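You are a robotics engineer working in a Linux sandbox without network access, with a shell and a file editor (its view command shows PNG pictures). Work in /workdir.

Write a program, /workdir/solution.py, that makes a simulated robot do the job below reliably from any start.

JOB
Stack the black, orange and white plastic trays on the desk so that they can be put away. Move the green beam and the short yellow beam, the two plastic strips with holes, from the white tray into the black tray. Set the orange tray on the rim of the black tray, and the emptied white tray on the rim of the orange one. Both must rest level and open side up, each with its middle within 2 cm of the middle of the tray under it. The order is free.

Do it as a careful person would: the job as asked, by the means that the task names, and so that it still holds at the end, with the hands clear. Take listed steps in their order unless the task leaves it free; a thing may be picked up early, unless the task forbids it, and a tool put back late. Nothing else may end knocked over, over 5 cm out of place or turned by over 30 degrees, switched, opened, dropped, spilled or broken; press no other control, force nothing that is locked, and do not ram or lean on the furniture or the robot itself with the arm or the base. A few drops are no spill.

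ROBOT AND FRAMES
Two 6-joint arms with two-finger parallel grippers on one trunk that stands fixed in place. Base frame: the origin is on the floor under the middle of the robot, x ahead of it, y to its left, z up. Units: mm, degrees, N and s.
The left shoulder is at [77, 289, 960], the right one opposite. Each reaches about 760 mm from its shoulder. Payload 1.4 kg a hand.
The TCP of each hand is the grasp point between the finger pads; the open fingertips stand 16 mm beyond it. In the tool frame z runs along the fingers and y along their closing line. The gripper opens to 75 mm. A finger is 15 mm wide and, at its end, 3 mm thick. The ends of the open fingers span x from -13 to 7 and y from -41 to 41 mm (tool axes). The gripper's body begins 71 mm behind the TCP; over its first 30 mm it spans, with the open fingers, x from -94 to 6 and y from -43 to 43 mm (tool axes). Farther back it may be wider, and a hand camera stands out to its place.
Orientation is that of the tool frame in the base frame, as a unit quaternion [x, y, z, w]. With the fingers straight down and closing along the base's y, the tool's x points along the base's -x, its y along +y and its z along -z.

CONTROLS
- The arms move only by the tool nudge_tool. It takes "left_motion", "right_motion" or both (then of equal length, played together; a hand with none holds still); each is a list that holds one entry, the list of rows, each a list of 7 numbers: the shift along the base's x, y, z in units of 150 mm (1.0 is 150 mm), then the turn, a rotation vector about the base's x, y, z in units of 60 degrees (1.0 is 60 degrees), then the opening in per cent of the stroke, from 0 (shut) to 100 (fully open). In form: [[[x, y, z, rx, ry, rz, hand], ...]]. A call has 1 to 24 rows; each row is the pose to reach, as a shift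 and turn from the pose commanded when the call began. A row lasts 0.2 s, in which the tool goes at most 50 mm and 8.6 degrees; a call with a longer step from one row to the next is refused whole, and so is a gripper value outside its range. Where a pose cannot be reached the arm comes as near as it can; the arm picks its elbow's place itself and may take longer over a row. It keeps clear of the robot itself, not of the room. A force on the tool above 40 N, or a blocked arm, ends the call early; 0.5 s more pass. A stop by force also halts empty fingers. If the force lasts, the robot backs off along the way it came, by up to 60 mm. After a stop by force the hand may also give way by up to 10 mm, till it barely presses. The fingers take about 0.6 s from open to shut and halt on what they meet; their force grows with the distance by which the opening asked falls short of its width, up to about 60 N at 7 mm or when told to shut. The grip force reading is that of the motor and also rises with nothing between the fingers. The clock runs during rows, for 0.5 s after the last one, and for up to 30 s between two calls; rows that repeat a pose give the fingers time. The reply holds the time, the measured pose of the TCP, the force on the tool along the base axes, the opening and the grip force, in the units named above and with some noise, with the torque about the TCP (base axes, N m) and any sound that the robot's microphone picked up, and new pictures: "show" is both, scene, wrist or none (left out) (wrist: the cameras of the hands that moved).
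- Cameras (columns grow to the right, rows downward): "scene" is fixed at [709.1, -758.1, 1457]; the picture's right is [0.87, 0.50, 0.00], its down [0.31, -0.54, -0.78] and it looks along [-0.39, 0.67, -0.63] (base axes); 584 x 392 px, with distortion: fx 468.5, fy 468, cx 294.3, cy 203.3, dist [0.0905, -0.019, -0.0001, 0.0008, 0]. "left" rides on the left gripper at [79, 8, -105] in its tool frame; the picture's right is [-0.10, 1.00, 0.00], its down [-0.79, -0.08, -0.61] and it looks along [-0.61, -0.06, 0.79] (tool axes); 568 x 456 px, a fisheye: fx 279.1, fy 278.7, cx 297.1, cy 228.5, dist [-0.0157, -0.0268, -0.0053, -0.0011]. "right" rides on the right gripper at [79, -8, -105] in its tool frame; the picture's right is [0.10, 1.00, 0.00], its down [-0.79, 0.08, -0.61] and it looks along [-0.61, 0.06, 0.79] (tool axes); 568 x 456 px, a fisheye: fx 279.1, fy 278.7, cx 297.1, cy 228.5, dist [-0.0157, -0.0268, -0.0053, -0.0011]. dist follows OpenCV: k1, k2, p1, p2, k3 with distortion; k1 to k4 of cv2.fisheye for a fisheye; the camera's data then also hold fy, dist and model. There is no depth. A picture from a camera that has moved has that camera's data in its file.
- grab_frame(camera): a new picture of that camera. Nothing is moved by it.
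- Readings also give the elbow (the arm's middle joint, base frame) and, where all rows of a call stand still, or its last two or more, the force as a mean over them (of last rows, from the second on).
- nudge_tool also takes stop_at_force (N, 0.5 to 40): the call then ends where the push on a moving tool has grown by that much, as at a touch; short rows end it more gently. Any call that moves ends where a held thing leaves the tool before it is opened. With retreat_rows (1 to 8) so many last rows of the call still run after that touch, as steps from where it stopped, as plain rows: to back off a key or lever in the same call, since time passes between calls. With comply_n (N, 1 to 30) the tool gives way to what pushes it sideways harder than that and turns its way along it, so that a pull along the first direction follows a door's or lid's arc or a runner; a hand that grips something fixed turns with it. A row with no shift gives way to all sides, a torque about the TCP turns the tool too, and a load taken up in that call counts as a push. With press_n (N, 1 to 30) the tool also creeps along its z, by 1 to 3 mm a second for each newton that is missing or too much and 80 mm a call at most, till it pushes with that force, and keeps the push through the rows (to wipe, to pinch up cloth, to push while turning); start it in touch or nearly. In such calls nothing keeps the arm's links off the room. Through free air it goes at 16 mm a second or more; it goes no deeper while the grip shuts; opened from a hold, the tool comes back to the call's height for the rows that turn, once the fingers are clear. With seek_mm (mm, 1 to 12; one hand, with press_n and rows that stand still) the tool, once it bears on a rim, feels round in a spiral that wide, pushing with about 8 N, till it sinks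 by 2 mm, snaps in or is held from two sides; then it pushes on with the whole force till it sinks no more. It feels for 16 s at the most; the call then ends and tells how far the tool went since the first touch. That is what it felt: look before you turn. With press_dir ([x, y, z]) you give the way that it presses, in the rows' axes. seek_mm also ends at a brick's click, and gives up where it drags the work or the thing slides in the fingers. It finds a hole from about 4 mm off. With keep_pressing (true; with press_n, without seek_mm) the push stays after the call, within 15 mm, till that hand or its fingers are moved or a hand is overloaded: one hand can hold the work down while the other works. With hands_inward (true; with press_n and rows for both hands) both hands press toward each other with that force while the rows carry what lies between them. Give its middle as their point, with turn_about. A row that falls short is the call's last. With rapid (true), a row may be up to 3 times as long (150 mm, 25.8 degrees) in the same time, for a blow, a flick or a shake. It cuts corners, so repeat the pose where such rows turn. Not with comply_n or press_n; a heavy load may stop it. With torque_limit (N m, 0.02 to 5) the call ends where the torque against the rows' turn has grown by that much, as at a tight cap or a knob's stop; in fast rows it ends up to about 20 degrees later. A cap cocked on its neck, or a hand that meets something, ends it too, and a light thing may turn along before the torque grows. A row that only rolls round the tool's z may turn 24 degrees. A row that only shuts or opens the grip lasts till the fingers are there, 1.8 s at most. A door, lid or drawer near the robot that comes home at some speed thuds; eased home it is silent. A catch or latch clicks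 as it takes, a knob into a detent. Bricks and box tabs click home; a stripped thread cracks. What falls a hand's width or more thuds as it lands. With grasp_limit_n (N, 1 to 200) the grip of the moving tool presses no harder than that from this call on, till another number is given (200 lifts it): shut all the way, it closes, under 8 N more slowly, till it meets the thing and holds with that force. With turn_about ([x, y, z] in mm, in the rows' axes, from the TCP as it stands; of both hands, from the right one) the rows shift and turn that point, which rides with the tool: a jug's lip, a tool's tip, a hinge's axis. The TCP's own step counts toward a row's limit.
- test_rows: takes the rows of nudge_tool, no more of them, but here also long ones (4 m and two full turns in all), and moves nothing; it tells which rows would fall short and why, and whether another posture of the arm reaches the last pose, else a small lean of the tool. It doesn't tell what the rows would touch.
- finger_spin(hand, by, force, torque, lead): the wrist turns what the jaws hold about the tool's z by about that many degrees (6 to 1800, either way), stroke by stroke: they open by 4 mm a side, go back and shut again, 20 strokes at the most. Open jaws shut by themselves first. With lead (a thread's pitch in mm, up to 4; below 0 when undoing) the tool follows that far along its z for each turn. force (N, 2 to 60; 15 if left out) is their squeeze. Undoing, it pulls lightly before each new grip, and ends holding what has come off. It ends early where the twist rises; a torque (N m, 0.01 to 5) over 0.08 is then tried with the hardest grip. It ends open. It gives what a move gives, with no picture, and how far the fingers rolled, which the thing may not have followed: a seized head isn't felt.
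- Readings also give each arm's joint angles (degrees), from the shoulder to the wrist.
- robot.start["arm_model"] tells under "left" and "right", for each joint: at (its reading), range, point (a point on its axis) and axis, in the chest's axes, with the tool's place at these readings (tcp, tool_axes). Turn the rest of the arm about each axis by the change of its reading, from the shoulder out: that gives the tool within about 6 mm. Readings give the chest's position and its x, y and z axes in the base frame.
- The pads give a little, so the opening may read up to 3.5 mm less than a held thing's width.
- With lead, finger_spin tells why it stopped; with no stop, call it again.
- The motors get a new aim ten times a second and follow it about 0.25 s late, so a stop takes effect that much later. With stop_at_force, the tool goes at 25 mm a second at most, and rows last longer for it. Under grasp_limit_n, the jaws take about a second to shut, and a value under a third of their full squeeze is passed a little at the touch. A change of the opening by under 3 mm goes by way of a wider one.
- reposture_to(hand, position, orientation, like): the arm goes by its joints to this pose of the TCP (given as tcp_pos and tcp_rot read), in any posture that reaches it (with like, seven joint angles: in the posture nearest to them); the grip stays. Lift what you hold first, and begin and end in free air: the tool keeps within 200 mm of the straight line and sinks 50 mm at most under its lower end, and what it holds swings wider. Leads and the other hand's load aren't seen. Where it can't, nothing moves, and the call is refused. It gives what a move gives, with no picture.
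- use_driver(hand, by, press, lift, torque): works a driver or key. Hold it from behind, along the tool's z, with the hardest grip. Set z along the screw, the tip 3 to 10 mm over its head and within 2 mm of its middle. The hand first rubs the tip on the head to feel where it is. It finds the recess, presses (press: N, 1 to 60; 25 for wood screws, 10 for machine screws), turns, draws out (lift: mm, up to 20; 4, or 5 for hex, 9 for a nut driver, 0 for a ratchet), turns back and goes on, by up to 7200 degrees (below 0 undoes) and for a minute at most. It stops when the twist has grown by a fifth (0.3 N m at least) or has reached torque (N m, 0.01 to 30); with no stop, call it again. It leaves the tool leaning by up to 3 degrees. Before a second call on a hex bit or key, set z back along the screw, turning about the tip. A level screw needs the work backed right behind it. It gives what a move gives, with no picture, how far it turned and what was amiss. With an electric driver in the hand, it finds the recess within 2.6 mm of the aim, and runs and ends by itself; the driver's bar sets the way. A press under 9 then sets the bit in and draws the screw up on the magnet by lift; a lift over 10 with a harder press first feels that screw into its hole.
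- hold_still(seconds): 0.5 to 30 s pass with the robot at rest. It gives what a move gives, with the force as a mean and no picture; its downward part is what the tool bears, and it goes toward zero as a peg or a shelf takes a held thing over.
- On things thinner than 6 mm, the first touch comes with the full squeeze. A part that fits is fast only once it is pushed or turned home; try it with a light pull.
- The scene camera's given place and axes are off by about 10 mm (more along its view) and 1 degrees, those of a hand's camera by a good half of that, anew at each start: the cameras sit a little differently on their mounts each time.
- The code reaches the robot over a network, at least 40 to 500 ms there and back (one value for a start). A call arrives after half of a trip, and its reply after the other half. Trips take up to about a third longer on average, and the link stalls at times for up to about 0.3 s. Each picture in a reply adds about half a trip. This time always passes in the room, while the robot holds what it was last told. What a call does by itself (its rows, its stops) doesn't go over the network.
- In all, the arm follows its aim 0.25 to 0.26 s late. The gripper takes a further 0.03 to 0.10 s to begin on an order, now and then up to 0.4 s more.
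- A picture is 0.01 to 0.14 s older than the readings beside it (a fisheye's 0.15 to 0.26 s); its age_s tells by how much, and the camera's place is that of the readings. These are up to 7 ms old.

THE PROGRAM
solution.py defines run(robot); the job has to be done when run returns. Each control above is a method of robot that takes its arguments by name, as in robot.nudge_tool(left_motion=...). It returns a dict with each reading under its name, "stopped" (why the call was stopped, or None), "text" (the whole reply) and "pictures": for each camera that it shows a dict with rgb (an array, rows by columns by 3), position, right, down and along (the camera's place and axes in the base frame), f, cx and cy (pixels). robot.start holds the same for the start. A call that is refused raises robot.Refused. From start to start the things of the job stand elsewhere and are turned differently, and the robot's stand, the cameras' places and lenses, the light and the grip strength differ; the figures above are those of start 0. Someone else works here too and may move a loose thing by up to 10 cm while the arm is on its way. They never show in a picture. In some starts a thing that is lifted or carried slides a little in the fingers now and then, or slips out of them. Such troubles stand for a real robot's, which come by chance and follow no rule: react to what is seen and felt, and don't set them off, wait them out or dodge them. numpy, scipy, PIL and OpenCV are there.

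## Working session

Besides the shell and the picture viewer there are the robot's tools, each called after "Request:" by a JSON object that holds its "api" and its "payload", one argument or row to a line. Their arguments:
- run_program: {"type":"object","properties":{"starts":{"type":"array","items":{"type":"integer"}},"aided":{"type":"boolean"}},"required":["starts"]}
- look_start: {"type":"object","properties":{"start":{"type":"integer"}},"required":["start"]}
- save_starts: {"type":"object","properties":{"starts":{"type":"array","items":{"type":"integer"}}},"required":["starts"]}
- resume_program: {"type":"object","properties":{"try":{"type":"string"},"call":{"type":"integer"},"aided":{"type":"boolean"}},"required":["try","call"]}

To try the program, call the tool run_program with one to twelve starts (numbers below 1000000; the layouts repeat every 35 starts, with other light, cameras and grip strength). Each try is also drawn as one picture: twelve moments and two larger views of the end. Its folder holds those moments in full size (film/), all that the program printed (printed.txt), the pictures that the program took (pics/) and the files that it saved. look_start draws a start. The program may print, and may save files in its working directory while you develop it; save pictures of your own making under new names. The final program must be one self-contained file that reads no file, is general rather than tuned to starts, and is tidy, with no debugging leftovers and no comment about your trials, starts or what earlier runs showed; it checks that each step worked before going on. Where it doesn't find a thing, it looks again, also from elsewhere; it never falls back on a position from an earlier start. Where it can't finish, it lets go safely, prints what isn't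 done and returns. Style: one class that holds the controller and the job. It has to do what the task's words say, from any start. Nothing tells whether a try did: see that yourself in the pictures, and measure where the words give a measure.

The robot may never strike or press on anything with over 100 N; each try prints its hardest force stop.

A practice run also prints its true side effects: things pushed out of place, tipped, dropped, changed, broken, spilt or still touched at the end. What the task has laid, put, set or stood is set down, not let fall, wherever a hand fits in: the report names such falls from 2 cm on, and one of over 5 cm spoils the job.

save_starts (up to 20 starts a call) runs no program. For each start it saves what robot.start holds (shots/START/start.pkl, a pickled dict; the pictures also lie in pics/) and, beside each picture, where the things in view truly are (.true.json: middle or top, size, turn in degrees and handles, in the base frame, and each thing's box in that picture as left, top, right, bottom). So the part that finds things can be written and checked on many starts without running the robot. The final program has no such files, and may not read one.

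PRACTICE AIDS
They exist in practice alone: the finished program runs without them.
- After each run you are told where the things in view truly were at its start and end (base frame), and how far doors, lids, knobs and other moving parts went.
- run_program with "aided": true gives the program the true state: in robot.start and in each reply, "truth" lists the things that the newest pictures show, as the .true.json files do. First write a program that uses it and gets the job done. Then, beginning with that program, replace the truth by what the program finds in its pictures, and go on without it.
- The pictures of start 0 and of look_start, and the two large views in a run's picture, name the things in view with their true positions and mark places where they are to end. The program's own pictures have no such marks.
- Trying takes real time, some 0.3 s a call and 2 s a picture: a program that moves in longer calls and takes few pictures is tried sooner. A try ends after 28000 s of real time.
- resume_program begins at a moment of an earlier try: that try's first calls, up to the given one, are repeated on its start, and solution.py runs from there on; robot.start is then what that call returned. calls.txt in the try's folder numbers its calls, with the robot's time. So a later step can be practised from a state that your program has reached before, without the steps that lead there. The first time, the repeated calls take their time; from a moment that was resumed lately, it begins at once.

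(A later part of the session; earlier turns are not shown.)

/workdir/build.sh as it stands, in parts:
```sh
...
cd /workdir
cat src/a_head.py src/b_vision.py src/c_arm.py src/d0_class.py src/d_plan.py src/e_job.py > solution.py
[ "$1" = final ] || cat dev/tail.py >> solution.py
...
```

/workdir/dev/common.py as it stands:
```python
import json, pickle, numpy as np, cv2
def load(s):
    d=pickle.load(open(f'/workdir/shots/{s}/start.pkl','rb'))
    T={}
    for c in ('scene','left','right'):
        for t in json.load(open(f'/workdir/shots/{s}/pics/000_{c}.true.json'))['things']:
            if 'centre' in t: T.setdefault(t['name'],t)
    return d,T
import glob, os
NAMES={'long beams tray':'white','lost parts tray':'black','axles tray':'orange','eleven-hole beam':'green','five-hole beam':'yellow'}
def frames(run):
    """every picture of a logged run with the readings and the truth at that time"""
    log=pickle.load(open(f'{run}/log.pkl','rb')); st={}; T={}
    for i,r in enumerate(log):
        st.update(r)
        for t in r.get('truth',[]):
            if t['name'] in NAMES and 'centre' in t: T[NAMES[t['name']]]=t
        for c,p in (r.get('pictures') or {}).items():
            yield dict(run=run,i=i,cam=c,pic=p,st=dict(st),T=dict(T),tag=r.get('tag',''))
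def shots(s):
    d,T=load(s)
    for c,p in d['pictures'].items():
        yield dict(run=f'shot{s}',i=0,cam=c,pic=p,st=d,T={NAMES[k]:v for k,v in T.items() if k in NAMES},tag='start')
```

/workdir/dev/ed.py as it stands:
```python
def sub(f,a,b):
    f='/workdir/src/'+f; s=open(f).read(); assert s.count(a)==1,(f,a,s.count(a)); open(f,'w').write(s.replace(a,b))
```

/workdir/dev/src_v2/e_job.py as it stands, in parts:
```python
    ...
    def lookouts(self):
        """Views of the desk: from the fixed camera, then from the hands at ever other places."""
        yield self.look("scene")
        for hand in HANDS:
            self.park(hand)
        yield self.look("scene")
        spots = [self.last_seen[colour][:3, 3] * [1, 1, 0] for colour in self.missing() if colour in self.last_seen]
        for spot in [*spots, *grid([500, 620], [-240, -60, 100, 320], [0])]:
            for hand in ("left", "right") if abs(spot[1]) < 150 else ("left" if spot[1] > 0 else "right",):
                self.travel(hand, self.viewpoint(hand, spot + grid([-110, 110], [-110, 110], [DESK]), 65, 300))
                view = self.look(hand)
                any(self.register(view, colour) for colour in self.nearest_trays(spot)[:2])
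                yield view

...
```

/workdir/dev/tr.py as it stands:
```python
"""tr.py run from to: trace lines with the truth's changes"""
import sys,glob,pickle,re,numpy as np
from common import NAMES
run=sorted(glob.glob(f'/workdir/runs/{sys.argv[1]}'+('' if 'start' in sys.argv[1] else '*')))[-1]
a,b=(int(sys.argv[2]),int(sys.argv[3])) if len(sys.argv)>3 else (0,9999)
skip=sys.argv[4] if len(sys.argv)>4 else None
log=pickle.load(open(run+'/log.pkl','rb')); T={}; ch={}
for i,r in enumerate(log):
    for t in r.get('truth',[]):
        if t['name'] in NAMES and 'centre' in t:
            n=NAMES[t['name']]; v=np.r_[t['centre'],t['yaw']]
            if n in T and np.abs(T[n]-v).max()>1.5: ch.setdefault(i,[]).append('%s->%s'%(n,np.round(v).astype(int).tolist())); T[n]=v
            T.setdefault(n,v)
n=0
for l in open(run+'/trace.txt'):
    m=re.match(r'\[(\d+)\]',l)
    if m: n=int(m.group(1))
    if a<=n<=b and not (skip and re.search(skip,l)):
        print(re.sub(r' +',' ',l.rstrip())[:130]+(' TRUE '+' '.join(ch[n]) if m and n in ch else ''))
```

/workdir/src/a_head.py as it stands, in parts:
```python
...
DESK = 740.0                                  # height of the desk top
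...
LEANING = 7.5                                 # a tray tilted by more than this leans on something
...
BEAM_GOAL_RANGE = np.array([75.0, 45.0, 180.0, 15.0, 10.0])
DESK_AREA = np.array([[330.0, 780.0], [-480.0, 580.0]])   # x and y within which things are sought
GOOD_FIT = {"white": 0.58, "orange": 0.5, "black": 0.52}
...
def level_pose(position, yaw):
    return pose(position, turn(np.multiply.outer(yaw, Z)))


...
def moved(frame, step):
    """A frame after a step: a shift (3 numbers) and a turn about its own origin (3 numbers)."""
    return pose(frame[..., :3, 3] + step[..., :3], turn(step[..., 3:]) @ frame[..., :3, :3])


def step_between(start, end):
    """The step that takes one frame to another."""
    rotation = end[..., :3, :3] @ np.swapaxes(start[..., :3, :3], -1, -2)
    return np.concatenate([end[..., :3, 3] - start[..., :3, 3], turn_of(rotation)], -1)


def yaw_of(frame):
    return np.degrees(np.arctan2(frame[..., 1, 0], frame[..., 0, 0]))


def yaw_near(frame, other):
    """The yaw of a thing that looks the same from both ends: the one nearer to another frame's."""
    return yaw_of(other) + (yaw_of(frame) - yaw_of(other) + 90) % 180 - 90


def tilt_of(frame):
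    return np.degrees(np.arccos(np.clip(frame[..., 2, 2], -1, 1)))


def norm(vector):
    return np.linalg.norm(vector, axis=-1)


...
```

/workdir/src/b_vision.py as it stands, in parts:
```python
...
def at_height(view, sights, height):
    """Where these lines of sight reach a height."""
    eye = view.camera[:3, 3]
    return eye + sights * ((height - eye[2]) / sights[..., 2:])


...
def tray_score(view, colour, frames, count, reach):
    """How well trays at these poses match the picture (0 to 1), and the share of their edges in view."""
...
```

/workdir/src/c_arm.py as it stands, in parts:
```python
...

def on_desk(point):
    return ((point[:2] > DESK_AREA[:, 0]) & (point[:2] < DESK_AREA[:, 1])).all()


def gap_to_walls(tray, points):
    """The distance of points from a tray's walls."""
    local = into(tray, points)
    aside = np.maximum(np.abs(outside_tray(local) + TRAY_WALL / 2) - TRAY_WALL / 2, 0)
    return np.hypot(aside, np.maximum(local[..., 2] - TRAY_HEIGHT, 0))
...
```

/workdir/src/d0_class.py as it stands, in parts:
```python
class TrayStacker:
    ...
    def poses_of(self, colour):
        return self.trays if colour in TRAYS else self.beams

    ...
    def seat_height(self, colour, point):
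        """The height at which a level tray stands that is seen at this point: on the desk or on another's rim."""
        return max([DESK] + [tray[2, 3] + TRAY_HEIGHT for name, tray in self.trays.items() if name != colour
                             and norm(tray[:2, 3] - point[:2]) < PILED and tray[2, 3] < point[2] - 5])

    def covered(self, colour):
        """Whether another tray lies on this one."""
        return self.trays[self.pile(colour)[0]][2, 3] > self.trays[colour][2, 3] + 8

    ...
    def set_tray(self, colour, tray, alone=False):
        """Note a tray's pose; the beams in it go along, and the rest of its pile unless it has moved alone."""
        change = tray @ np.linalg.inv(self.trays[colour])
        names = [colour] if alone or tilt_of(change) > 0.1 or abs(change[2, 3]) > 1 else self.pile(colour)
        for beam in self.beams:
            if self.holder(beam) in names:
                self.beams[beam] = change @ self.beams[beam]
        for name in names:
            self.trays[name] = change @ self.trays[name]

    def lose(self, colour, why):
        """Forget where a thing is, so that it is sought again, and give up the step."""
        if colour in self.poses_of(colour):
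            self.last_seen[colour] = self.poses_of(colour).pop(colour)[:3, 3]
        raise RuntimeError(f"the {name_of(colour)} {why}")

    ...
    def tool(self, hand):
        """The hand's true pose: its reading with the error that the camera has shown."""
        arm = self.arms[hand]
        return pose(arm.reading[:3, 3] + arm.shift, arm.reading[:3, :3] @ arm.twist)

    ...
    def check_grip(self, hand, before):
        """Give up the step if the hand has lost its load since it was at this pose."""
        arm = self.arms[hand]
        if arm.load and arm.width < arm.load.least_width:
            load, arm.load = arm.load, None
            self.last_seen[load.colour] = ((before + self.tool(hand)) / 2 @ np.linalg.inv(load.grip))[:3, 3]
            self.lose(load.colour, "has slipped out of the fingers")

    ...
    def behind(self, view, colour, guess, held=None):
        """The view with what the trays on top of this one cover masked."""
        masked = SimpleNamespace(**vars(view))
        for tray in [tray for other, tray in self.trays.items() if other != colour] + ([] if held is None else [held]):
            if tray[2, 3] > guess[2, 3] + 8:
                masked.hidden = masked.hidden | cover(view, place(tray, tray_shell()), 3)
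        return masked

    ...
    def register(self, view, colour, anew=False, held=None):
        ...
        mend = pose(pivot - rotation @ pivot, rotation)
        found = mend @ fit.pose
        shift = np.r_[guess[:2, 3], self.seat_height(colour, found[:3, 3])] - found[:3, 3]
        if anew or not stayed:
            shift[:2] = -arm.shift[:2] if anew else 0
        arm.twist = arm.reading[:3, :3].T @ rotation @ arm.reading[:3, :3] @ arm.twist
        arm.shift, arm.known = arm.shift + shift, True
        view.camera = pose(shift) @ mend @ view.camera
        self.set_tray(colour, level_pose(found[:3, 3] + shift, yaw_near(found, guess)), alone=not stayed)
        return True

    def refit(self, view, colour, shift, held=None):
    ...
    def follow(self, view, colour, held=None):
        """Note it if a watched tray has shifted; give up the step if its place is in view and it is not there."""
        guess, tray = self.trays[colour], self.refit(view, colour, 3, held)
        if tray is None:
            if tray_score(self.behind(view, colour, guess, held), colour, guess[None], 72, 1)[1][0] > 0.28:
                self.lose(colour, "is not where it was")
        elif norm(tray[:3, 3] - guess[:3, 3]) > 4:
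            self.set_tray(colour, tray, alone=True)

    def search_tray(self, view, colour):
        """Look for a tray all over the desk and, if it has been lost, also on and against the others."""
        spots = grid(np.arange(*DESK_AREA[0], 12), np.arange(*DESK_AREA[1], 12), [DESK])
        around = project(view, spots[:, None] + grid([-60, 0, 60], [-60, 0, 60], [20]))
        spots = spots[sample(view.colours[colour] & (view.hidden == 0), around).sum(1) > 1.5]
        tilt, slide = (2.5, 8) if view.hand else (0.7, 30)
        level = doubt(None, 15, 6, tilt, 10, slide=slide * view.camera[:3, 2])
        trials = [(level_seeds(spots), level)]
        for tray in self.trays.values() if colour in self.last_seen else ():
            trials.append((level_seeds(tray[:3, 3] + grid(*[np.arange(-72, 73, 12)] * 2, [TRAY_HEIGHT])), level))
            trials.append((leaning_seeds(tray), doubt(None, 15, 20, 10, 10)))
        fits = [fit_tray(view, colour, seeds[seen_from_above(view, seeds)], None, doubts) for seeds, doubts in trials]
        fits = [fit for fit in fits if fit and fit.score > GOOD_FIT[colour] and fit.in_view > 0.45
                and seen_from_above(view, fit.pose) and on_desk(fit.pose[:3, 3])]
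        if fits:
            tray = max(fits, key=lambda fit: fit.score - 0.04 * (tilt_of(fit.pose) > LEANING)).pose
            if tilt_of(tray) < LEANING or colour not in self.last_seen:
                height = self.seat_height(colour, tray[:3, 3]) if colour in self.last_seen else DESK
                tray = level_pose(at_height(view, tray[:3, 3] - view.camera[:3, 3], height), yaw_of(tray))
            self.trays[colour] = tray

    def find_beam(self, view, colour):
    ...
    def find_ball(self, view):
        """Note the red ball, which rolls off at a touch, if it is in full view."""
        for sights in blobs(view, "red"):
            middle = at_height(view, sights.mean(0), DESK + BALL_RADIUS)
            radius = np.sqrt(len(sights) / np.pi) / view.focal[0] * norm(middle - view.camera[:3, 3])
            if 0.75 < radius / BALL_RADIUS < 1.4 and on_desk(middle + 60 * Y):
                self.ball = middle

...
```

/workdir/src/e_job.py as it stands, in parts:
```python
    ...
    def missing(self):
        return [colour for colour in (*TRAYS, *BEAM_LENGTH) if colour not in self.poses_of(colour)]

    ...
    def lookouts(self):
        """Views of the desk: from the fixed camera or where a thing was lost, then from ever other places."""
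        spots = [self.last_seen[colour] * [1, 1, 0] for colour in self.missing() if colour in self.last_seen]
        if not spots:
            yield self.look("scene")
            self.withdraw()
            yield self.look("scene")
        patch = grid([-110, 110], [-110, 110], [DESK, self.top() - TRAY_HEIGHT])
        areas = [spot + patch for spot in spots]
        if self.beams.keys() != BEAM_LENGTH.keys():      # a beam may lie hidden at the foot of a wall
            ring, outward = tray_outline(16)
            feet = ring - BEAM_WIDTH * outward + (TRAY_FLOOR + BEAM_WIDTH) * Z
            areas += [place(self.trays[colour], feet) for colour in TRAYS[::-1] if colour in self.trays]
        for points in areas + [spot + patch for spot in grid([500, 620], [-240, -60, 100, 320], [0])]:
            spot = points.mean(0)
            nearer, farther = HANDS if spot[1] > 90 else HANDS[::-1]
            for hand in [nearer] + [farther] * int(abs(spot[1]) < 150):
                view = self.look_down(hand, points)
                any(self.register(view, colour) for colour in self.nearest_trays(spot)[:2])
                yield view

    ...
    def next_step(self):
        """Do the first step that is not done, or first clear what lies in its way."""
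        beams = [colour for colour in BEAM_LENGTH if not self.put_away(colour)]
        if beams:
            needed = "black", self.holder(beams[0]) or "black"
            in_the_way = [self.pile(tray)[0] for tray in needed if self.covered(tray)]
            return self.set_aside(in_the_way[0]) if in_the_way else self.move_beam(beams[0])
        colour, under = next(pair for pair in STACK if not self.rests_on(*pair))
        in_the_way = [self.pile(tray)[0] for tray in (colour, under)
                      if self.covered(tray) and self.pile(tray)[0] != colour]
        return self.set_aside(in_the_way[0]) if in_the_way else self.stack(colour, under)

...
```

```bash
cd /workdir/dev; rm -rf src_v5; cp -r ../src src_v5; cat > e5.py <<'E'
from ed import sub
sub('a_head.py','DESK_AREA = np.array([[330.0, 780.0], [-480.0, 580.0]])','DESK_AREA = np.array([[330.0, 780.0], [-430.0, 580.0]])')
sub('c_arm.py','''def on_desk(point):
    return ((point[:2] > DESK_AREA[:, 0]) & (point[:2] < DESK_AREA[:, 1])).all()
''','''def on_desk(point):
    return ((point[:2] > DESK_AREA[:, 0]) & (point[:2] < DESK_AREA[:, 1])).all()


def is_slide(change):
    """Whether a change of pose keeps a thing's height and tilt."""
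    return tilt_of(change) < 0.1 and abs(change[2, 3]) < 1
''')
sub('d0_class.py','on_desk(middle + 60 * Y)','on_desk(middle + 110 * Y)')
sub('d0_class.py','''        names = [colour] if alone or tilt_of(change) > 0.1 or abs(change[2, 3]) > 1 else self.pile(colour)
''','''        names = self.pile(colour) if is_slide(change) and not alone else [colour]
''')
sub('d0_class.py','''        """Forget where a thing is, so that it is sought again, and give up the step."""
        if colour in self.poses_of(colour):
            self.last_seen[colour] = self.poses_of(colour).pop(colour)[:3, 3]
''','''        """Give up the step and forget where a thing is, so that it is sought again, unless it is a covered tray."""
        if colour in self.beams or colour in self.trays and not self.covered(colour):
            self.last_seen[colour] = self.poses_of(colour).pop(colour)
''')
sub('d0_class.py','''            self.last_seen[load.colour] = ((before + self.tool(hand)) / 2 @ np.linalg.inv(load.grip))[:3, 3]
''','''            halfway = moved(before, step_between(before, self.tool(hand)) / 2)
            self.last_seen[load.colour] = halfway @ np.linalg.inv(load.grip)
''')
sub('d0_class.py','''        self.set_tray(colour, level_pose(found[:3, 3] + shift, yaw_near(found, guess)), alone=not stayed)
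        return True
''','''        tray = level_pose(found[:3, 3] + shift, yaw_near(found, guess))
        if stayed:
            self.set_tray(colour, tray)
        else:
            self.note_shift(view, colour, tray, held)
        return True

    def note_shift(self, view, colour, tray, held=None):
        """Note that a tray has been moved; one under it has gone along if it fits the picture better so."""
        change, pile = tray @ np.linalg.inv(self.trays[colour]), self.pile(colour)
        self.set_tray(colour, tray, alone=True)
        for under in pile[pile.index(colour) + 1:] if is_slide(change) else ():
            either = np.array([self.trays[under], change @ self.trays[under]])
            scores, _ = tray_score(self.behind(view, under, either[0], held), under, either, 72, 4)
            self.set_tray(under, either[scores.argmax()], alone=True)
''')
sub('d0_class.py','''        elif norm(tray[:3, 3] - guess[:3, 3]) > 4:
            self.set_tray(colour, tray, alone=True)
''','''        elif norm(tray[:3, 3] - guess[:3, 3]) > 4:
            self.note_shift(view, colour, tray, held)
''')
sub('d0_class.py','''            if tilt_of(tray) < LEANING or colour not in self.last_seen:
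                height = self.seat_height(colour, tray[:3, 3]) if colour in self.last_seen else DESK
                tray = level_pose(at_height(view, tray[:3, 3] - view.camera[:3, 3], height), yaw_of(tray))
            self.trays[colour] = tray
''','''            former = self.last_seen.get(colour, tray)
            if tilt_of(tray) < LEANING or colour not in self.last_seen:
                height = self.seat_height(colour, tray[:3, 3]) if colour in self.last_seen else DESK
                tray = level_pose(at_height(view, tray[:3, 3] - view.camera[:3, 3], height), yaw_near(tray, former))
            self.trays[colour] = self.last_seen.get(colour, tray)
            self.note_shift(view, colour, tray)
''')
sub('e_job.py','''        spots = [self.last_seen[colour] * [1, 1, 0] for colour in self.missing() if colour in self.last_seen]
''','''        spots = [self.last_seen[colour][:3, 3] * [1, 1, 0] for colour in self.missing() if colour in self.last_seen]
''')
sub('e_job.py','''        """Do the first step that is not done, or first clear what lies in its way."""''','''        """Do the first step that is not done, or first clear what lies in its way.

        A tray that sits badly on the pile is set right where it is; if that fails, it is taken off first."""''')
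sub('e_job.py','''        in_the_way = [self.pile(tray)[0] for tray in (colour, under)
                      if self.covered(tray) and self.pile(tray)[0] != colour]
''','''        failing = any(len(arm.setbacks) > 1 for arm in self.arms.values())
        in_the_way = [self.pile(tray)[0] for tray in (colour, under)
                      if self.covered(tray) and (failing or self.pile(tray)[0] != colour)]
''')
E
python3 e5.py; cd ..; ./build.sh final && python3 dev/lint.py; ./build.sh with belief
```

```text
1465 solution.py
attrs never read []
no docstring ['name_of', 'pose', 'level_pose', 'yaw_of', 'tilt_of', 'norm', 'unit', 'raised', 'on_desk', 'run', '__init__', 'poses_of', 'nearest_trays', 'read', 'set_opening', 'missing']
1540 solution.py
```

Request:
{"api": "run_program", "payload": {
  "starts": [25,19,12,3],
  "aided": true
}}

```text
start 25: the program ran to its end; ended at 363 s after 135 calls; force stops 0; side effects: none; picture: runs/027_start25/film.png
truly, at the start (base frame, mm): eleven-hole beam middle [550.0, -230.0, 749.0], turned -90.0 degrees; lost parts tray top [536.0, 66.0, 743.0], turned 12.0 degrees; five-hole beam middle [505.0, -230.0, 749.0], turned -90.0 degrees; axles tray middle [599.0, 350.0, 760.0], turned -90.0 degrees; lost parts tray middle [536.0, 66.0, 760.0], turned 12.0 degrees; long beams tray middle [530.0, -230.0, 760.0], turned -90.0 degrees; red ball middle [570.0, -418.0, 766.0], turned -90.0 degrees
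truly, at the end (base frame, mm): eleven-hole beam middle [512.0, 57.0, 749.0], turned -133.0 degrees; five-hole beam middle [486.0, 81.0, 749.0], turned -146.0 degrees; axles tray middle [537.0, 70.0, 800.0], turned -79.0 degrees; lost parts tray middle [537.0, 66.0, 760.0], turned 12.0 degrees; long beams tray middle [538.0, 74.0, 840.0], turned -115.0 degrees; main keyboard first control key middle [437.0, -519.0, 757.0], slid to -0.0 (shut 0.0, open 4.0); main keyboard first shift key middle [458.0, -523.0, 757.0], slid to -0.0 (shut 0.0, open 4.0); main keyboard caps lock key middle [475.0, -513.0, 757.0], slid to -0.0 (shut 0.0, open 4.0); main keyboard first system key middle [443.0, -542.0, 757.0], slid to -0.0 (shut 0.0, open 4.0); main keyboard tab key middle [492.0, -506.0, 757.0], slid to -0.0 (shut 0.0, open 4.0); main keyboard grave key middle [509.0, -496.0, 757.0], slid to -0.0 (shut 0.0, open 4.0); main keyboard letter a key middle [482.0, -539.0, 757.0], slid to -0.0 (shut 0.0, open 4.0); main keyboard letter z key middle [466.0, -553.0, 757.0], slid to -0.0 (shut 0.0, open 4.0); red ball middle [570.0, -418.0, 766.0], turned -90.0 degrees; main keyboard first alt key middle [450.0, -565.0, 757.0], slid to -0.0 (shut 0.0, open 4.0); main keyboard letter q key middle [499.0, -529.0, 757.0], slid to -0.0 (shut 0.0, open 4.0)
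truly, parts that move: spare mouse second button slides from 0 (shut) to 1 (open) mm: -0 at the start, -0 to -0 on the way, -0 at the end; spare mouse wheel turns from 0 (shut) to 360 (open) degrees: -0 at the start, -0 to -0 on the way, -0 at the end; main keyboard escape key slides from 0 (shut) to 4 (open) mm: -0 at the start, -0 to -0 on the way, -0 at the end; spare mouse main button slides from 0 (shut) to 1 (open) mm: -0 at the start, -0 to -0 on the way, -0 at the end; spare keyboard back arrow key slides from 0 (shut) to 4 (open) mm: -0 at the start, -0 to -0 on the way, -0 at the end; spare keyboard second control key slides from 0 (shut) to 4 (open) mm: -0 at the start, -0 to -0 on the way, -0 at the end; main keyboard grave key slides from 0 (shut) to 4 (open) mm: -0 at the start, -0 to -0 on the way, -0 at the end; main keyboard tab key slides from 0 (shut) to 4 (open) mm: -0 at the start, -0 to -0 on the way, -0 at the end
SHIFT white [-11.  -77.5   0. ] [6]
a thing has been moved [8]
SHIFT yellow [-29.9   6.4   0. ] [34]
SHIFT black [-41.7  46.8   0. ] [66]
SHIFT white [-26.2 -75.3   0. ] [82]
a thing has been moved [86]
SHIFT orange [55.1 71.7  0. ] [98]
the orange tray is not where it was [101]
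done [135]

start 19: the program ran to its end; ended at 421 s after 143 calls; force stops 0; side effects: none; picture: runs/027_start19/film.png
truly, at the start (base frame, mm): eleven-hole beam middle [550.0, -180.0, 749.0], turned -90.0 degrees; lost parts tray top [486.0, 14.0, 743.0], turned 168.0 degrees; five-hole beam middle [505.0, -180.0, 749.0], turned -90.0 degrees; axles tray middle [477.0, 405.0, 760.0], turned -90.0 degrees; lost parts tray middle [486.0, 14.0, 760.0], turned 168.0 degrees; long beams tray middle [530.0, -180.0, 760.0], turned -90.0 degrees; main keyboard first control key middle [437.0, -469.0, 757.0], slid to -0.0 (shut 0.0, open 4.0); main keyboard first system key middle [443.0, -492.0, 757.0], slid to -0.0 (shut 0.0, open 4.0); main keyboard first shift key middle [458.0, -473.0, 757.0], slid to -0.0 (shut 0.0, open 4.0); main keyboard first alt key middle [450.0, -515.0, 757.0], slid to -0.0 (shut 0.0, open 4.0); main keyboard letter z key middle [466.0, -503.0, 757.0], slid to -0.0 (shut 0.0, open 4.0); main keyboard caps lock key middle [475.0, -463.0, 757.0], slid to -0.0 (shut 0.0, open 4.0); main keyboard letter x key middle [471.0, -521.0, 757.0], slid to -0.0 (shut 0.0, open 4.0); main keyboard letter a key middle [482.0, -489.0, 757.0], slid to -0.0 (shut 0.0, open 4.0); main keyboard tab key middle [492.0, -456.0, 757.0], slid to -0.0 (shut 0.0, open 4.0); main keyboard letter s key middle [487.0, -507.0, 757.0], slid to -0.0 (shut 0.0, open 4.0)
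truly, at the end (base frame, mm): axles tray middle [487.0, 28.0, 800.0], turned -114.0 degrees; lost parts tray middle [486.0, 14.0, 760.0], turned 168.0 degrees; long beams tray middle [487.0, 29.0, 840.0], turned -44.0 degrees; main keyboard first control key middle [437.0, -469.0, 757.0], slid to -0.0 (shut 0.0, open 4.0); main keyboard first shift key middle [458.0, -473.0, 757.0], slid to -0.0 (shut 0.0, open 4.0); main keyboard first system key middle [443.0, -492.0, 757.0], slid to -0.0 (shut 0.0, open 4.0); main keyboard caps lock key middle [475.0, -463.0, 757.0], slid to -0.0 (shut 0.0, open 4.0); main keyboard tab key middle [492.0, -456.0, 757.0], slid to -0.0 (shut 0.0, open 4.0); main keyboard first alt key middle [450.0, -515.0, 757.0], slid to -0.0 (shut 0.0, open 4.0); main keyboard letter z key middle [466.0, -503.0, 757.0], slid to -0.0 (shut 0.0, open 4.0); main keyboard letter a key middle [482.0, -489.0, 757.0], slid to -0.0 (shut 0.0, open 4.0); main keyboard letter q key middle [499.0, -479.0, 757.0], slid to -0.0 (shut 0.0, open 4.0); main keyboard digit one key middle [514.0, -464.0, 757.0], slid to -0.0 (shut 0.0, open 4.0); main keyboard letter x key middle [471.0, -521.0, 757.0], slid to -0.0 (shut 0.0, open 4.0); main keyboard letter s key middle [487.0, -507.0, 757.0], slid to -0.0 (shut 0.0, open 4.0); main keyboard letter w key middle [504.0, -497.0, 757.0], slid to -0.0 (shut 0.0, open 4.0)
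truly, parts that move: main keyboard first control key slides from 0 (shut) to 4 (open) mm: -0 at the start, -0 to -0 on the way, -0 at the end; main keyboard first system key slides from 0 (shut) to 4 (open) mm: -0 at the start, -0 to -0 on the way, -0 at the end; main keyboard first shift key slides from 0 (shut) to 4 (open) mm: -0 at the start, -0 to -0 on the way, -0 at the end; main keyboard first alt key slides from 0 (shut) to 4 (open) mm: -0 at the start, -0 to -0 on the way, -0 at the end; main keyboard letter z key slides from 0 (shut) to 4 (open) mm: -0 at the start, -0 to -0 on the way, -0 at the end; main keyboard caps lock key slides from 0 (shut) to 4 (open) mm: -0 at the start, -0 to -0 on the way, -0 at the end; main keyboard letter x key slides from 0 (shut) to 4 (open) mm: -0 at the start, -0 to -0 on the way, -0 at the end; main keyboard letter a key slides from 0 (shut) to 4 (open) mm: -0 at the start, -0 to -0 on the way, -0 at the end
SHIFT white [ 89.  -28.4   0. ] [6]
a thing has been moved [8]
SHIFT yellow [-18.5 -26.9   0. ] [32]
SHIFT black [ 57.7 -50.4   0. ] [62]
the black tray is not where it was [65]
a thing has been moved [82]
SHIFT white [21.8 97.1  0. ] [110]
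a thing has been moved [115]
SHIFT orange [ -2.  -67.6   0. ] [129]
done [143]

start 12: the program ran to its end; ended at 383 s after 125 calls; force stops 0; side effects: none; picture: runs/027_start12/film.png
truly, at the start (base frame, mm): eleven-hole beam middle [500.0, -180.0, 749.0], turned -90.0 degrees; lost parts tray top [539.0, 158.0, 743.0], turned 158.0 degrees; five-hole beam middle [455.0, -180.0, 749.0], turned -90.0 degrees; axles tray middle [541.0, 379.0, 760.0], turned -90.0 degrees; lost parts tray middle [539.0, 158.0, 760.0], turned 158.0 degrees; long beams tray middle [480.0, -180.0, 760.0], turned -90.0 degrees; main keyboard first control key middle [387.0, -469.0, 757.0], slid to -0.0 (shut 0.0, open 4.0); main keyboard first system key middle [393.0, -492.0, 757.0], slid to -0.0 (shut 0.0, open 4.0); main keyboard first shift key middle [408.0, -473.0, 757.0], slid to -0.0 (shut 0.0, open 4.0); main keyboard caps lock key middle [425.0, -463.0, 757.0], slid to -0.0 (shut 0.0, open 4.0); main keyboard first alt key middle [400.0, -515.0, 757.0], slid to -0.0 (shut 0.0, open 4.0); main keyboard letter z key middle [416.0, -503.0, 757.0], slid to -0.0 (shut 0.0, open 4.0); main keyboard letter a key middle [432.0, -489.0, 757.0], slid to -0.0 (shut 0.0, open 4.0); main keyboard tab key middle [442.0, -456.0, 757.0], slid to -0.0 (shut 0.0, open 4.0); main keyboard letter x key middle [421.0, -521.0, 757.0], slid to -0.0 (shut 0.0, open 4.0); main keyboard letter q key middle [449.0, -479.0, 757.0], slid to -0.0 (shut 0.0, open 4.0)
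truly, at the end (base frame, mm): eleven-hole beam middle [545.0, 171.0, 749.0], turned -25.0 degrees; five-hole beam middle [479.0, 159.0, 749.0], turned -113.0 degrees; axles tray middle [541.0, 161.0, 800.0], turned -112.0 degrees; lost parts tray middle [539.0, 158.0, 760.0], turned 158.0 degrees; long beams tray middle [544.0, 161.0, 840.0], turned -17.0 degrees; main keyboard first control key middle [387.0, -469.0, 757.0], slid to -0.0 (shut 0.0, open 4.0); main keyboard first shift key middle [408.0, -473.0, 757.0], slid to -0.0 (shut 0.0, open 4.0); main keyboard caps lock key middle [425.0, -463.0, 757.0], slid to -0.0 (shut 0.0, open 4.0); main keyboard tab key middle [442.0, -456.0, 757.0], slid to -0.0 (shut 0.0, open 4.0); main keyboard first system key middle [393.0, -492.0, 757.0], slid to -0.0 (shut 0.0, open 4.0); main keyboard grave key middle [459.0, -446.0, 757.0], slid to -0.0 (shut 0.0, open 4.0); main keyboard letter a key middle [432.0, -489.0, 757.0], slid to -0.0 (shut 0.0, open 4.0); main keyboard letter q key middle [449.0, -479.0, 757.0], slid to -0.0 (shut 0.0, open 4.0); main keyboard digit one key middle [464.0, -464.0, 757.0], slid to -0.0 (shut 0.0, open 4.0); main keyboard letter z key middle [416.0, -503.0, 757.0], slid to -0.0 (shut 0.0, open 4.0); main keyboard escape key middle [485.0, -439.0, 757.0], slid to -0.0 (shut 0.0, open 4.0)
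truly, parts that move: main keyboard first control key slides from 0 (shut) to 4 (open) mm: -0 at the start, -0 to -0 on the way, -0 at the end; main keyboard first system key slides from 0 (shut) to 4 (open) mm: -0 at the start, -0 to -0 on the way, -0 at the end; main keyboard first shift key slides from 0 (shut) to 4 (open) mm: -0 at the start, -0 to -0 on the way, -0 at the end; main keyboard caps lock key slides from 0 (shut) to 4 (open) mm: -0 at the start, -0 to -0 on the way, -0 at the end; main keyboard first alt key slides from 0 (shut) to 4 (open) mm: -0 at the start, -0 to -0 on the way, -0 at the end; main keyboard letter z key slides from 0 (shut) to 4 (open) mm: -0 at the start, -0 to -0 on the way, -0 at the end; main keyboard letter a key slides from 0 (shut) to 4 (open) mm: -0 at the start, -0 to -0 on the way, -0 at the end; main keyboard tab key slides from 0 (shut) to 4 (open) mm: -0 at the start, -0 to -0 on the way, -0 at the end
SHIFT white [38.9 60.4  0. ] [6]
a thing has been moved [8]
SHIFT yellow [41.3 15.5  0. ] [28]
a thing has been moved [30]
SHIFT black [-47.2 -58.2   0. ] [59]
SHIFT white [-30.6 -88.5   0. ] [74]
a thing has been moved [78]
SHIFT orange [  2.3 -78.3   0. ] [88]
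the white tray has slipped out of the fingers [90]
done [125]

start 3: the program ran to its end; ended at 315 s after 105 calls; force stops 0; side effects: none; picture: runs/027_start3/film.png
truly, at the start (base frame, mm): eleven-hole beam middle [550.0, -180.0, 749.0], turned -90.0 degrees; lost parts tray top [605.0, 94.0, 743.0], turned 23.0 degrees; five-hole beam middle [505.0, -180.0, 749.0], turned -90.0 degrees; axles tray middle [481.0, 404.0, 760.0], turned -90.0 degrees; lost parts tray middle [605.0, 94.0, 760.0], turned 23.0 degrees; long beams tray middle [530.0, -180.0, 760.0], turned -90.0 degrees; main keyboard first control key middle [437.0, -469.0, 757.0], slid to -0.0 (shut 0.0, open 4.0); main keyboard first system key middle [443.0, -492.0, 757.0], slid to -0.0 (shut 0.0, open 4.0); main keyboard first shift key middle [458.0, -473.0, 757.0], slid to -0.0 (shut 0.0, open 4.0); main keyboard first alt key middle [450.0, -515.0, 757.0], slid to -0.0 (shut 0.0, open 4.0); main keyboard caps lock key middle [475.0, -463.0, 757.0], slid to -0.0 (shut 0.0, open 4.0); main keyboard letter z key middle [466.0, -503.0, 757.0], slid to -0.0 (shut 0.0, open 4.0); main keyboard letter a key middle [482.0, -489.0, 757.0], slid to -0.0 (shut 0.0, open 4.0); main keyboard letter x key middle [471.0, -521.0, 757.0], slid to -0.0 (shut 0.0, open 4.0); main keyboard tab key middle [492.0, -456.0, 757.0], slid to -0.0 (shut 0.0, open 4.0); main keyboard letter s key middle [487.0, -507.0, 757.0], slid to -0.0 (shut 0.0, open 4.0)
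truly, at the end (base frame, mm): eleven-hole beam middle [580.0, 77.0, 749.0], turned -120.0 degrees; lost parts tray top [605.0, 94.0, 743.0], turned 23.0 degrees; five-hole beam middle [553.0, 112.0, 749.0], turned -148.0 degrees; axles tray middle [606.0, 81.0, 800.0], turned -66.0 degrees; lost parts tray middle [605.0, 94.0, 760.0], turned 23.0 degrees; long beams tray middle [612.0, 82.0, 840.0], turned -157.0 degrees; main keyboard first control key middle [437.0, -469.0, 757.0], slid to -0.0 (shut 0.0, open 4.0); main keyboard first shift key middle [458.0, -473.0, 757.0], slid to -0.0 (shut 0.0, open 4.0); main keyboard first system key middle [443.0, -492.0, 757.0], slid to -0.0 (shut 0.0, open 4.0); main keyboard caps lock key middle [475.0, -463.0, 757.0], slid to -0.0 (shut 0.0, open 4.0); main keyboard tab key middle [492.0, -456.0, 757.0], slid to -0.0 (shut 0.0, open 4.0); main keyboard first alt key middle [450.0, -515.0, 757.0], slid to -0.0 (shut 0.0, open 4.0); main keyboard letter z key middle [466.0, -503.0, 757.0], slid to -0.0 (shut 0.0, open 4.0); main keyboard grave key middle [509.0, -446.0, 757.0], slid to -0.0 (shut 0.0, open 4.0); main keyboard letter a key middle [482.0, -489.0, 757.0], slid to -0.0 (shut 0.0, open 4.0); main keyboard letter q key middle [499.0, -479.0, 757.0], slid to -0.0 (shut 0.0, open 4.0)
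truly, parts that move: main keyboard first control key slides from 0 (shut) to 4 (open) mm: -0 at the start, -0 to -0 on the way, -0 at the end; main keyboard first system key slides from 0 (shut) to 4 (open) mm: -0 at the start, -0 to -0 on the way, -0 at the end; main keyboard first shift key slides from 0 (shut) to 4 (open) mm: -0 at the start, -0 to -0 on the way, -0 at the end; main keyboard first alt key slides from 0 (shut) to 4 (open) mm: -0 at the start, -0 to -0 on the way, -0 at the end; main keyboard caps lock key slides from 0 (shut) to 4 (open) mm: -0 at the start, -0 to -0 on the way, -0 at the end; main keyboard letter z key slides from 0 (shut) to 4 (open) mm: -0 at the start, -0 to -0 on the way, -0 at the end; main keyboard letter a key slides from 0 (shut) to 4 (open) mm: -0 at the start, -0 to -0 on the way, -0 at the end; main keyboard letter x key slides from 0 (shut) to 4 (open) mm: -0 at the start, -0 to -0 on the way, -0 at the end
SHIFT white [-96.9  -6.7   0. ] [5]
a thing has been moved [7]
SHIFT yellow [-37.2  16.    0. ] [28]
a thing has been moved [30]
SHIFT black [-46.8  42.8   0. ] [58]
SHIFT white [-23.2  81.8   0. ] [74]
a thing has been moved [78]
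SHIFT orange [-74.5  -7.4   0. ] [88]
done [105]
```

```bash
cd /workdir/dev; python3 tr.py 027_start3 56 73 'ball|viewpoint|plan' | cut -c1-170
```

```text
[56] look left
 fit orange 0.58 0.91 [483.7 407.8 739.4 89.1] tilt 0.1
 fit orange 0.58 0.91 [483.8 407.8 739.3 89.1] tilt 0.1
 set orange [483.1 409.8 740. 89.2] {}
 register orange True [483.1 409.8 740. 89.2] twist [1. 2.7 6.5] shift [ 1.5 0.1 -2.1]
[57] t=188.9 left rows=5 p=[474.5, 503.2, 772.9] F=[-3.5, -0.9, 1.6] w=36.2
 miss [ 0.3 0.3 0.2 0.3 -0.2 0.1] ang [-0.8 17.9 0. ]
[58] t=190.2 left rows=2 p=[474.8, 503.1, 772.6] F=[0.5, 0.6, 2.0] w=2.5
 set black [559.9 136.4 740. 26. ] {}
PRINT SHIFT black [-46.8 42.8 0. ]
[59] t=192.3 left rows=7 p=[474.9, 502.7, 838.0] F=[-0.3, -0.5, -3.0] w=2.5 TRUE orange->[481, 403, 825, -90]
 miss [-0.1 0.4 3.3 0.1 -0.2 -0.1] ang [-1. 17.7 -0.2]
[60] t=195.6 left rows=13 p=[508.3, 218.1, 839.8] F=[-3.1, 0.8, -1.1] w=2.5 TRUE orange->[553, 144, 820, -63]
 miss [ 1.8 -1. 1.3 -0.1 -0.3 0.3] ang [26. 17.9 -0. ]
[61] look right
 fit orange 0.67 0.92 [557. 156.7 792.8 114.7] tilt 3.5
 fit black 0.09 0.50 [561.1 137.3 740.2 26.1] tilt 0.2
 fit black 0.56 0.67 [607.8 94.4 739.5 22.3] tilt 0.2
 set black [607.8 94.4 740. 22.3] {'alone': True}
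[62] t=199.7 left rows=10 p=[561.6, 161.8, 846.2] F=[-7.6, 3.4, -1.1] w=2.5 TRUE orange->[603, 88, 828, -65]
 miss [ 1.2 -1.7 0.3 -0.4 -0.1 -0.3] ang [24. 15.1 -2.3]
[63] look right
 fit orange 0.65 0.86 [606. 100.3 801.6 112.8] tilt 1.2
 fit black 0.49 0.41 [607.8 95.1 739.9 22.1] tilt 0.3
 fit black 0.49 0.41 [607.9 95.4 739.8 22.2] tilt 0.4
[64] t=203.5 left rows=4 p=[560.9, 157.9, 829.1] F=[2.1, -0.6, 1.0] w=2.5 TRUE orange->[601, 83, 811, -66]
 miss [ 3.1 -0.7 4.3 -0.4 -0.6 0.2] ang [23.9 14.6 -2.9]
[65] look right
 fit orange 0.66 0.89 [604. 95.4 784.9 112.2] tilt 0.8
 fit black 0.46 0.35 [607.5 94.8 739.9 22.2] tilt 0.3
 fit black 0.46 0.35 [607.6 95. 739.8 22.2] tilt 0.3
[66] t=206.3 left rows=4 p=[566.7, 157.3, 818.2] F=[2.4, 0.0, 1.6] w=2.5 TRUE orange->[607, 81, 802, -66]
 miss [-2.7 -0.2 0.2 0.3 0.5 -0.4] ang [23.8 14.7 -2.9]
[67] look right
 fit orange 0.66 0.89 [610.5 92.1 776.4 112.5] tilt 0.9
 fit black 0.46 0.35 [607.6 94.8 739.9 22.1] tilt 0.3
 fit black 0.46 0.35 [607.7 95.1 739.7 22. ] tilt 0.4
[68] t=208.6 left rows=2 p=[566.4, 157.2, 817.9] F=[-2.2, 0.8, -0.3] w=26.1 TRUE orange->[606, 81, 800, -66]
[69] t=210.3 left rows=5 p=[569.2, 156.2, 868.3] F=[1.5, -0.3, -2.4] w=26.1
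 miss [-2.8 1. -6.2 0.5 0.9 0.1] ang [24.3 14.8 -3.6]
[70] t=212.2 left rows=6 p=[570.5, 245.5, 869.4] F=[9.3, -1.6, 0.2] w=26.1
 miss [-1.3 0.7 -1.1 0.1 0. -0.2] ang [24.5 15.4 -4.4]
[71] t=215.5 left rows=13 p=[327.5, 348.0, 933.0] F=[5.9, 1.1, 1.6] w=74.7
 miss [ 1. 1.9 -0.9 0.1 0.4 -0.1] ang [ 0. 10. 0.]
[72] look right
 fit orange 0.55 1.00 [605. 89.8 778.8 113.6] tilt 0.9
 fit orange 0.53 1.00 [607.5 82.9 778.9 115.3] tilt 0.2
 set orange [605. 89.8 780. 113.6] {'alone': True}
 fit black 0.46 0.33 [607.4 95.2 739.9 22.2] tilt 0.3
 fit black 0.46 0.33 [607.6 95.8 739.6 22.3] tilt 0.4
[73] t=222.8 right rows=11 p=[517.0, -206.0, 909.1] F=[-3.8, -0.4, -0.4] w=75.2
 miss [-0.4 0.9 0.8 0.2 0.3 0. ] ang [ 7.4 14.1 0. ]
```

```bash
cd /workdir/dev; python3 tr.py 027_start12 85 100 'ball|viewpoint|plan' | cut -c1-190 | head -70
```

```text
[85] look left
 fit orange 0.67 1.00 [549.1 165.4 779.8 69.5] tilt 0.1
 set orange [549.3 164.9 780. 69.5] {}
 register orange True [549.3 164.9 780. 69.5] twist [1.3 0.4 2.2] shift [ 6.3 2.6 -3.7]
 fit black 0.50 0.32 [549.3 162.6 739.6 159.6] tilt 0.3
 fit black 0.50 0.32 [549.3 162.8 739.7 159.6] tilt 0.3
 set black [549.3 162.6 740. 159.6] {'alone': True}
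[86] look right
 fit white 0.57 0.78 [ 481.9 -169.8 744.4 89.4] tilt 0.7
 fit white 0.57 0.78 [ 482.1 -169.8 744.3 89.4] tilt 0.7
 set white [ 482.3 -174.7 740. 89.9] {}
 register white True [ 482.3 -174.7 740. 89.9] twist [ 0.7 2.9 -2.1] shift [ 0.9 -4.4 -5.5]
[87] t=287.0 right rows=12 p=[459.9, -76.3, 776.7] F=[-0.4, -0.8, 2.2] w=35.8
 miss [ 1.6 -0.1 -0.2 0.1 -0.2 0.1] ang [-0.1 44.7 0. ]
[88] t=288.5 right rows=2 p=[459.7, -76.3, 776.6] F=[1.3, 0.2, 1.5] w=2.5 TRUE white->[480, -178, 761, -90]
 set orange [551.6 86.6 780. 64.5] {}
PRINT SHIFT orange [ 2.3 -78.3 0. ]
[89] t=291.2 right rows=9 p=[459.2, -77.1, 882.9] F=[0.8, -0.5, -3.4] w=2.5 TRUE white->[479, -179, 866, -90]
 miss [ 0.5 0.8 1.9 0.3 -0.4 -0.1] ang [-0.2 44.6 -0. ]
[90] t=293.3 right rows=15 p=[451.6, -9.8, 883.2] F=[2.5, 2.1, 0.2] w=0.0 STOP stopped in row 7 (right hand): the held thing left  TRUE white->[480, -172, 760, -88]
PRINT the white tray has slipped out of the fingers
[91] t=297.3 left rows=16 p=[321.2, 346.0, 937.0] F=[2.8, 0.4, 0.1] w=75.1
 miss [ 2.5 1.4 -3.3 -0.6 -0.2 0.1] ang [ 0. 10. 0.]
[92] t=299.0 right rows=4 p=[454.1, -8.7, 910.7] F=[0.0, 0.6, -2.4] w=0.0
 miss [-2.5 -1.2 -5.2 -0.4 0.4 -0. ] ang [18.9 44.4 -0. ]
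[93] t=303.0 right rows=16 p=[328.3, -345.8, 936.7] F=[-3.4, 1.3, -1.7] w=74.9
 miss [ 0.8 0.2 -1.2 -0.3 0.2 0. ] ang [ 0. 10. 0.]
[94] t=306.3 right rows=12 p=[430.8, -116.2, 929.9] F=[-7.0, -2.7, -2.0] w=74.9
 miss [ 0.5 0.5 -1. 0.2 0.3 -0.1] ang [-30. -0. 0.]
[95] look right
 fit black 0.07 0.32 [552.5 87. 742. 154.5] tilt 0.4
 fit black 0.29 0.21 [526.6 142.4 742.4 153.3] tilt 0.5
 register black False [551.4 84.3 740. 154.6] twist [ 0.7 2.9 -2.1] shift [ 0.9 -4.4 -5.5]
 fit orange 0.37 0.68 [514.1 124.4 787.6 69.7] tilt 3.5
 fit orange 0.55 0.54 [531.3 169.4 788. 69.6] tilt 2.4
 set orange [533.5 163.9 780. 69.6] {'alone': True}
 set black [533.5 161.6 740. 159.7] {'alone': True}
 register orange True [533.5 163.9 780. 69.6] twist [ 2.1 1. -2.2] shift [ 0.9 -4.4 -3.9]
 fit white 0.75 0.94 [ 482.1 -168.3 736.2 93.4] tilt 1.1
 fit white 0.20 0.46 [609.4 220.7 781.9 131.5] tilt 0.3
 fit white 0.39 0.91 [412.8 7.9 742.7 91.4] tilt 9.8
 fit white 0.32 0.26 [589.5 219.4 822.5 171.9] tilt 0.6
 fit white 0.44 0.85 [653.4 108. 823.8 61.6] tilt 19.0
 set white [ 480.3 -167.2 740. 93.4] {'alone': True}
[96] t=317.6 right rows=5 p=[448.5, -159.5, 896.7] F=[4.1, 1.1, 0.7] w=74.9
 miss [ 0.4 0.7 -2.7 0.1 0.1 0.2] ang [-33.3 3.5 -0. ]
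[97] look right
 fit white 0.76 0.96 [ 484. -173.7 736.4 92.7] tilt 0.3
 set white [ 482.4 -168.9 740. 93. ] {}
 register white True [ 482.4 -168.9 740. 93. ] twist [ 2.2 1.3 -2.4] shift [ 0. 0. -0.1]
[98] t=323.3 right rows=13 p=[456.1, -76.3, 861.3] F=[3.9, 2.8, 0.3] w=36.2
 miss [ 0.5 -0. -0.9 0.1 0.1 0.1] ang [ 3. 42.9 -0. ]
[99] t=327.7 left rows=10 p=[457.1, 348.4, 996.4] F=[-3.4, -1.2, -1.3] w=75.1
 miss [-1.3 -1.8 -2.1 -0.7 0.4 -0.4] ang [-27.6 36.2 0. ]
[100] look left
 fit orange 0.66 1.00 [555.1 165.6 784.8 70.1] tilt 1.0
 set orange [533.5 163.9 780. 69.9] {}
 register orange True [533.5 163.9 780. 69.9] twist [1.5 1.4 2.3] shift [-11.3 -0.2 -5.9]
 fit black 0.51 0.34 [533.2 161.2 739.7 159.7] tilt 0.2
 fit black 0.51 0.34 [533.2 161. 739.7 159.5] tilt 0.2
 set black [533.2 161.2 740. 159.7] {'alone': True}
```

```bash
cd /workdir/dev; cat show.py; python3 tr.py 027_start3 50 55 'ball|plan|miss' | cut -c1-170; python3 show.py 027_start3 54 63 67 72
```

```text
"""show.py run call call ... run call ...: the pictures of runs with the fits drawn"""
from lib import *
ims=[]
for a in sys.argv[1:]:
    if 'start' in a: run=a; log=pickle.load(open(f'/workdir/runs/{a}/log.pkl','rb')); continue
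    i=int(a); r=log[i]
    for c,p in (r.get('pictures') or {}).items():
        v=make_view(p); im=np.ascontiguousarray(p['rgb'][:,:,::-1]); txt=f'{run[-7:]} {i} {c}'
        for col,P,cam,sc,hid in r.get('fits',[]):
            v.camera=cam; draw(im,v,P,{'white':(255,0,255),'black':(0,255,0),'orange':(255,255,0)}[col]); txt+=' %s%.2f'%(col[0],sc)
        cv2.putText(im,txt,(5,20),0,0.6,(0,255,255),2); ims.append(im)
n=len(ims); mont(ims[:12],'/workdir/dev/m0.png',1 if n==1 else 2 if n in(2,4) else 3,(568,456) if n<5 else (480,385))
[50] look left
 fit orange 0.65 0.94 [490.6 409.5 742.4 96.3] tilt 2.6
 set orange [483.1 409.8 740. 89.4] {}
 register orange True [483.1 409.8 740. 89.4] twist [-0.2 2.1 7.1] shift [ 0. 0. -1.]
[51] t=177.7 left rows=7 p=[475.3, 504.7, 821.0] F=[-4.5, -2.8, -0.1] w=36.2
 viewpoint [545.7 -39.8 937.4] 0.98
[52] t=180.8 right rows=6 p=[545.5, -39.6, 945.5] F=[-4.1, -1.1, -1.0] w=75.2
[53] look right
 fit black 0.70 1.00 [608.5 85.1 745.9 22.6] tilt 1.7
 set black [606.7 93.6 740. 22. ] {}
 register black True [606.7 93.6 740. 22. ] twist [ 4.5 0.6 -1.8] shift [ -6.2 14. -10. ]
[54] look left
 fit orange 0.61 0.95 [481.4 413.5 739.6 89.2] tilt 1.4
 set orange [483.1 409.8 740. 89.3] {}
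 register orange True [483.1 409.8 740. 89.3] twist [1. 2.6 6.6] shift [ 2.2 -1.8 -2.7]
[55] t=185.7 left rows=6 p=[472.2, 504.7, 791.4] F=[-2.4, -0.1, 0.8] w=36.2
```

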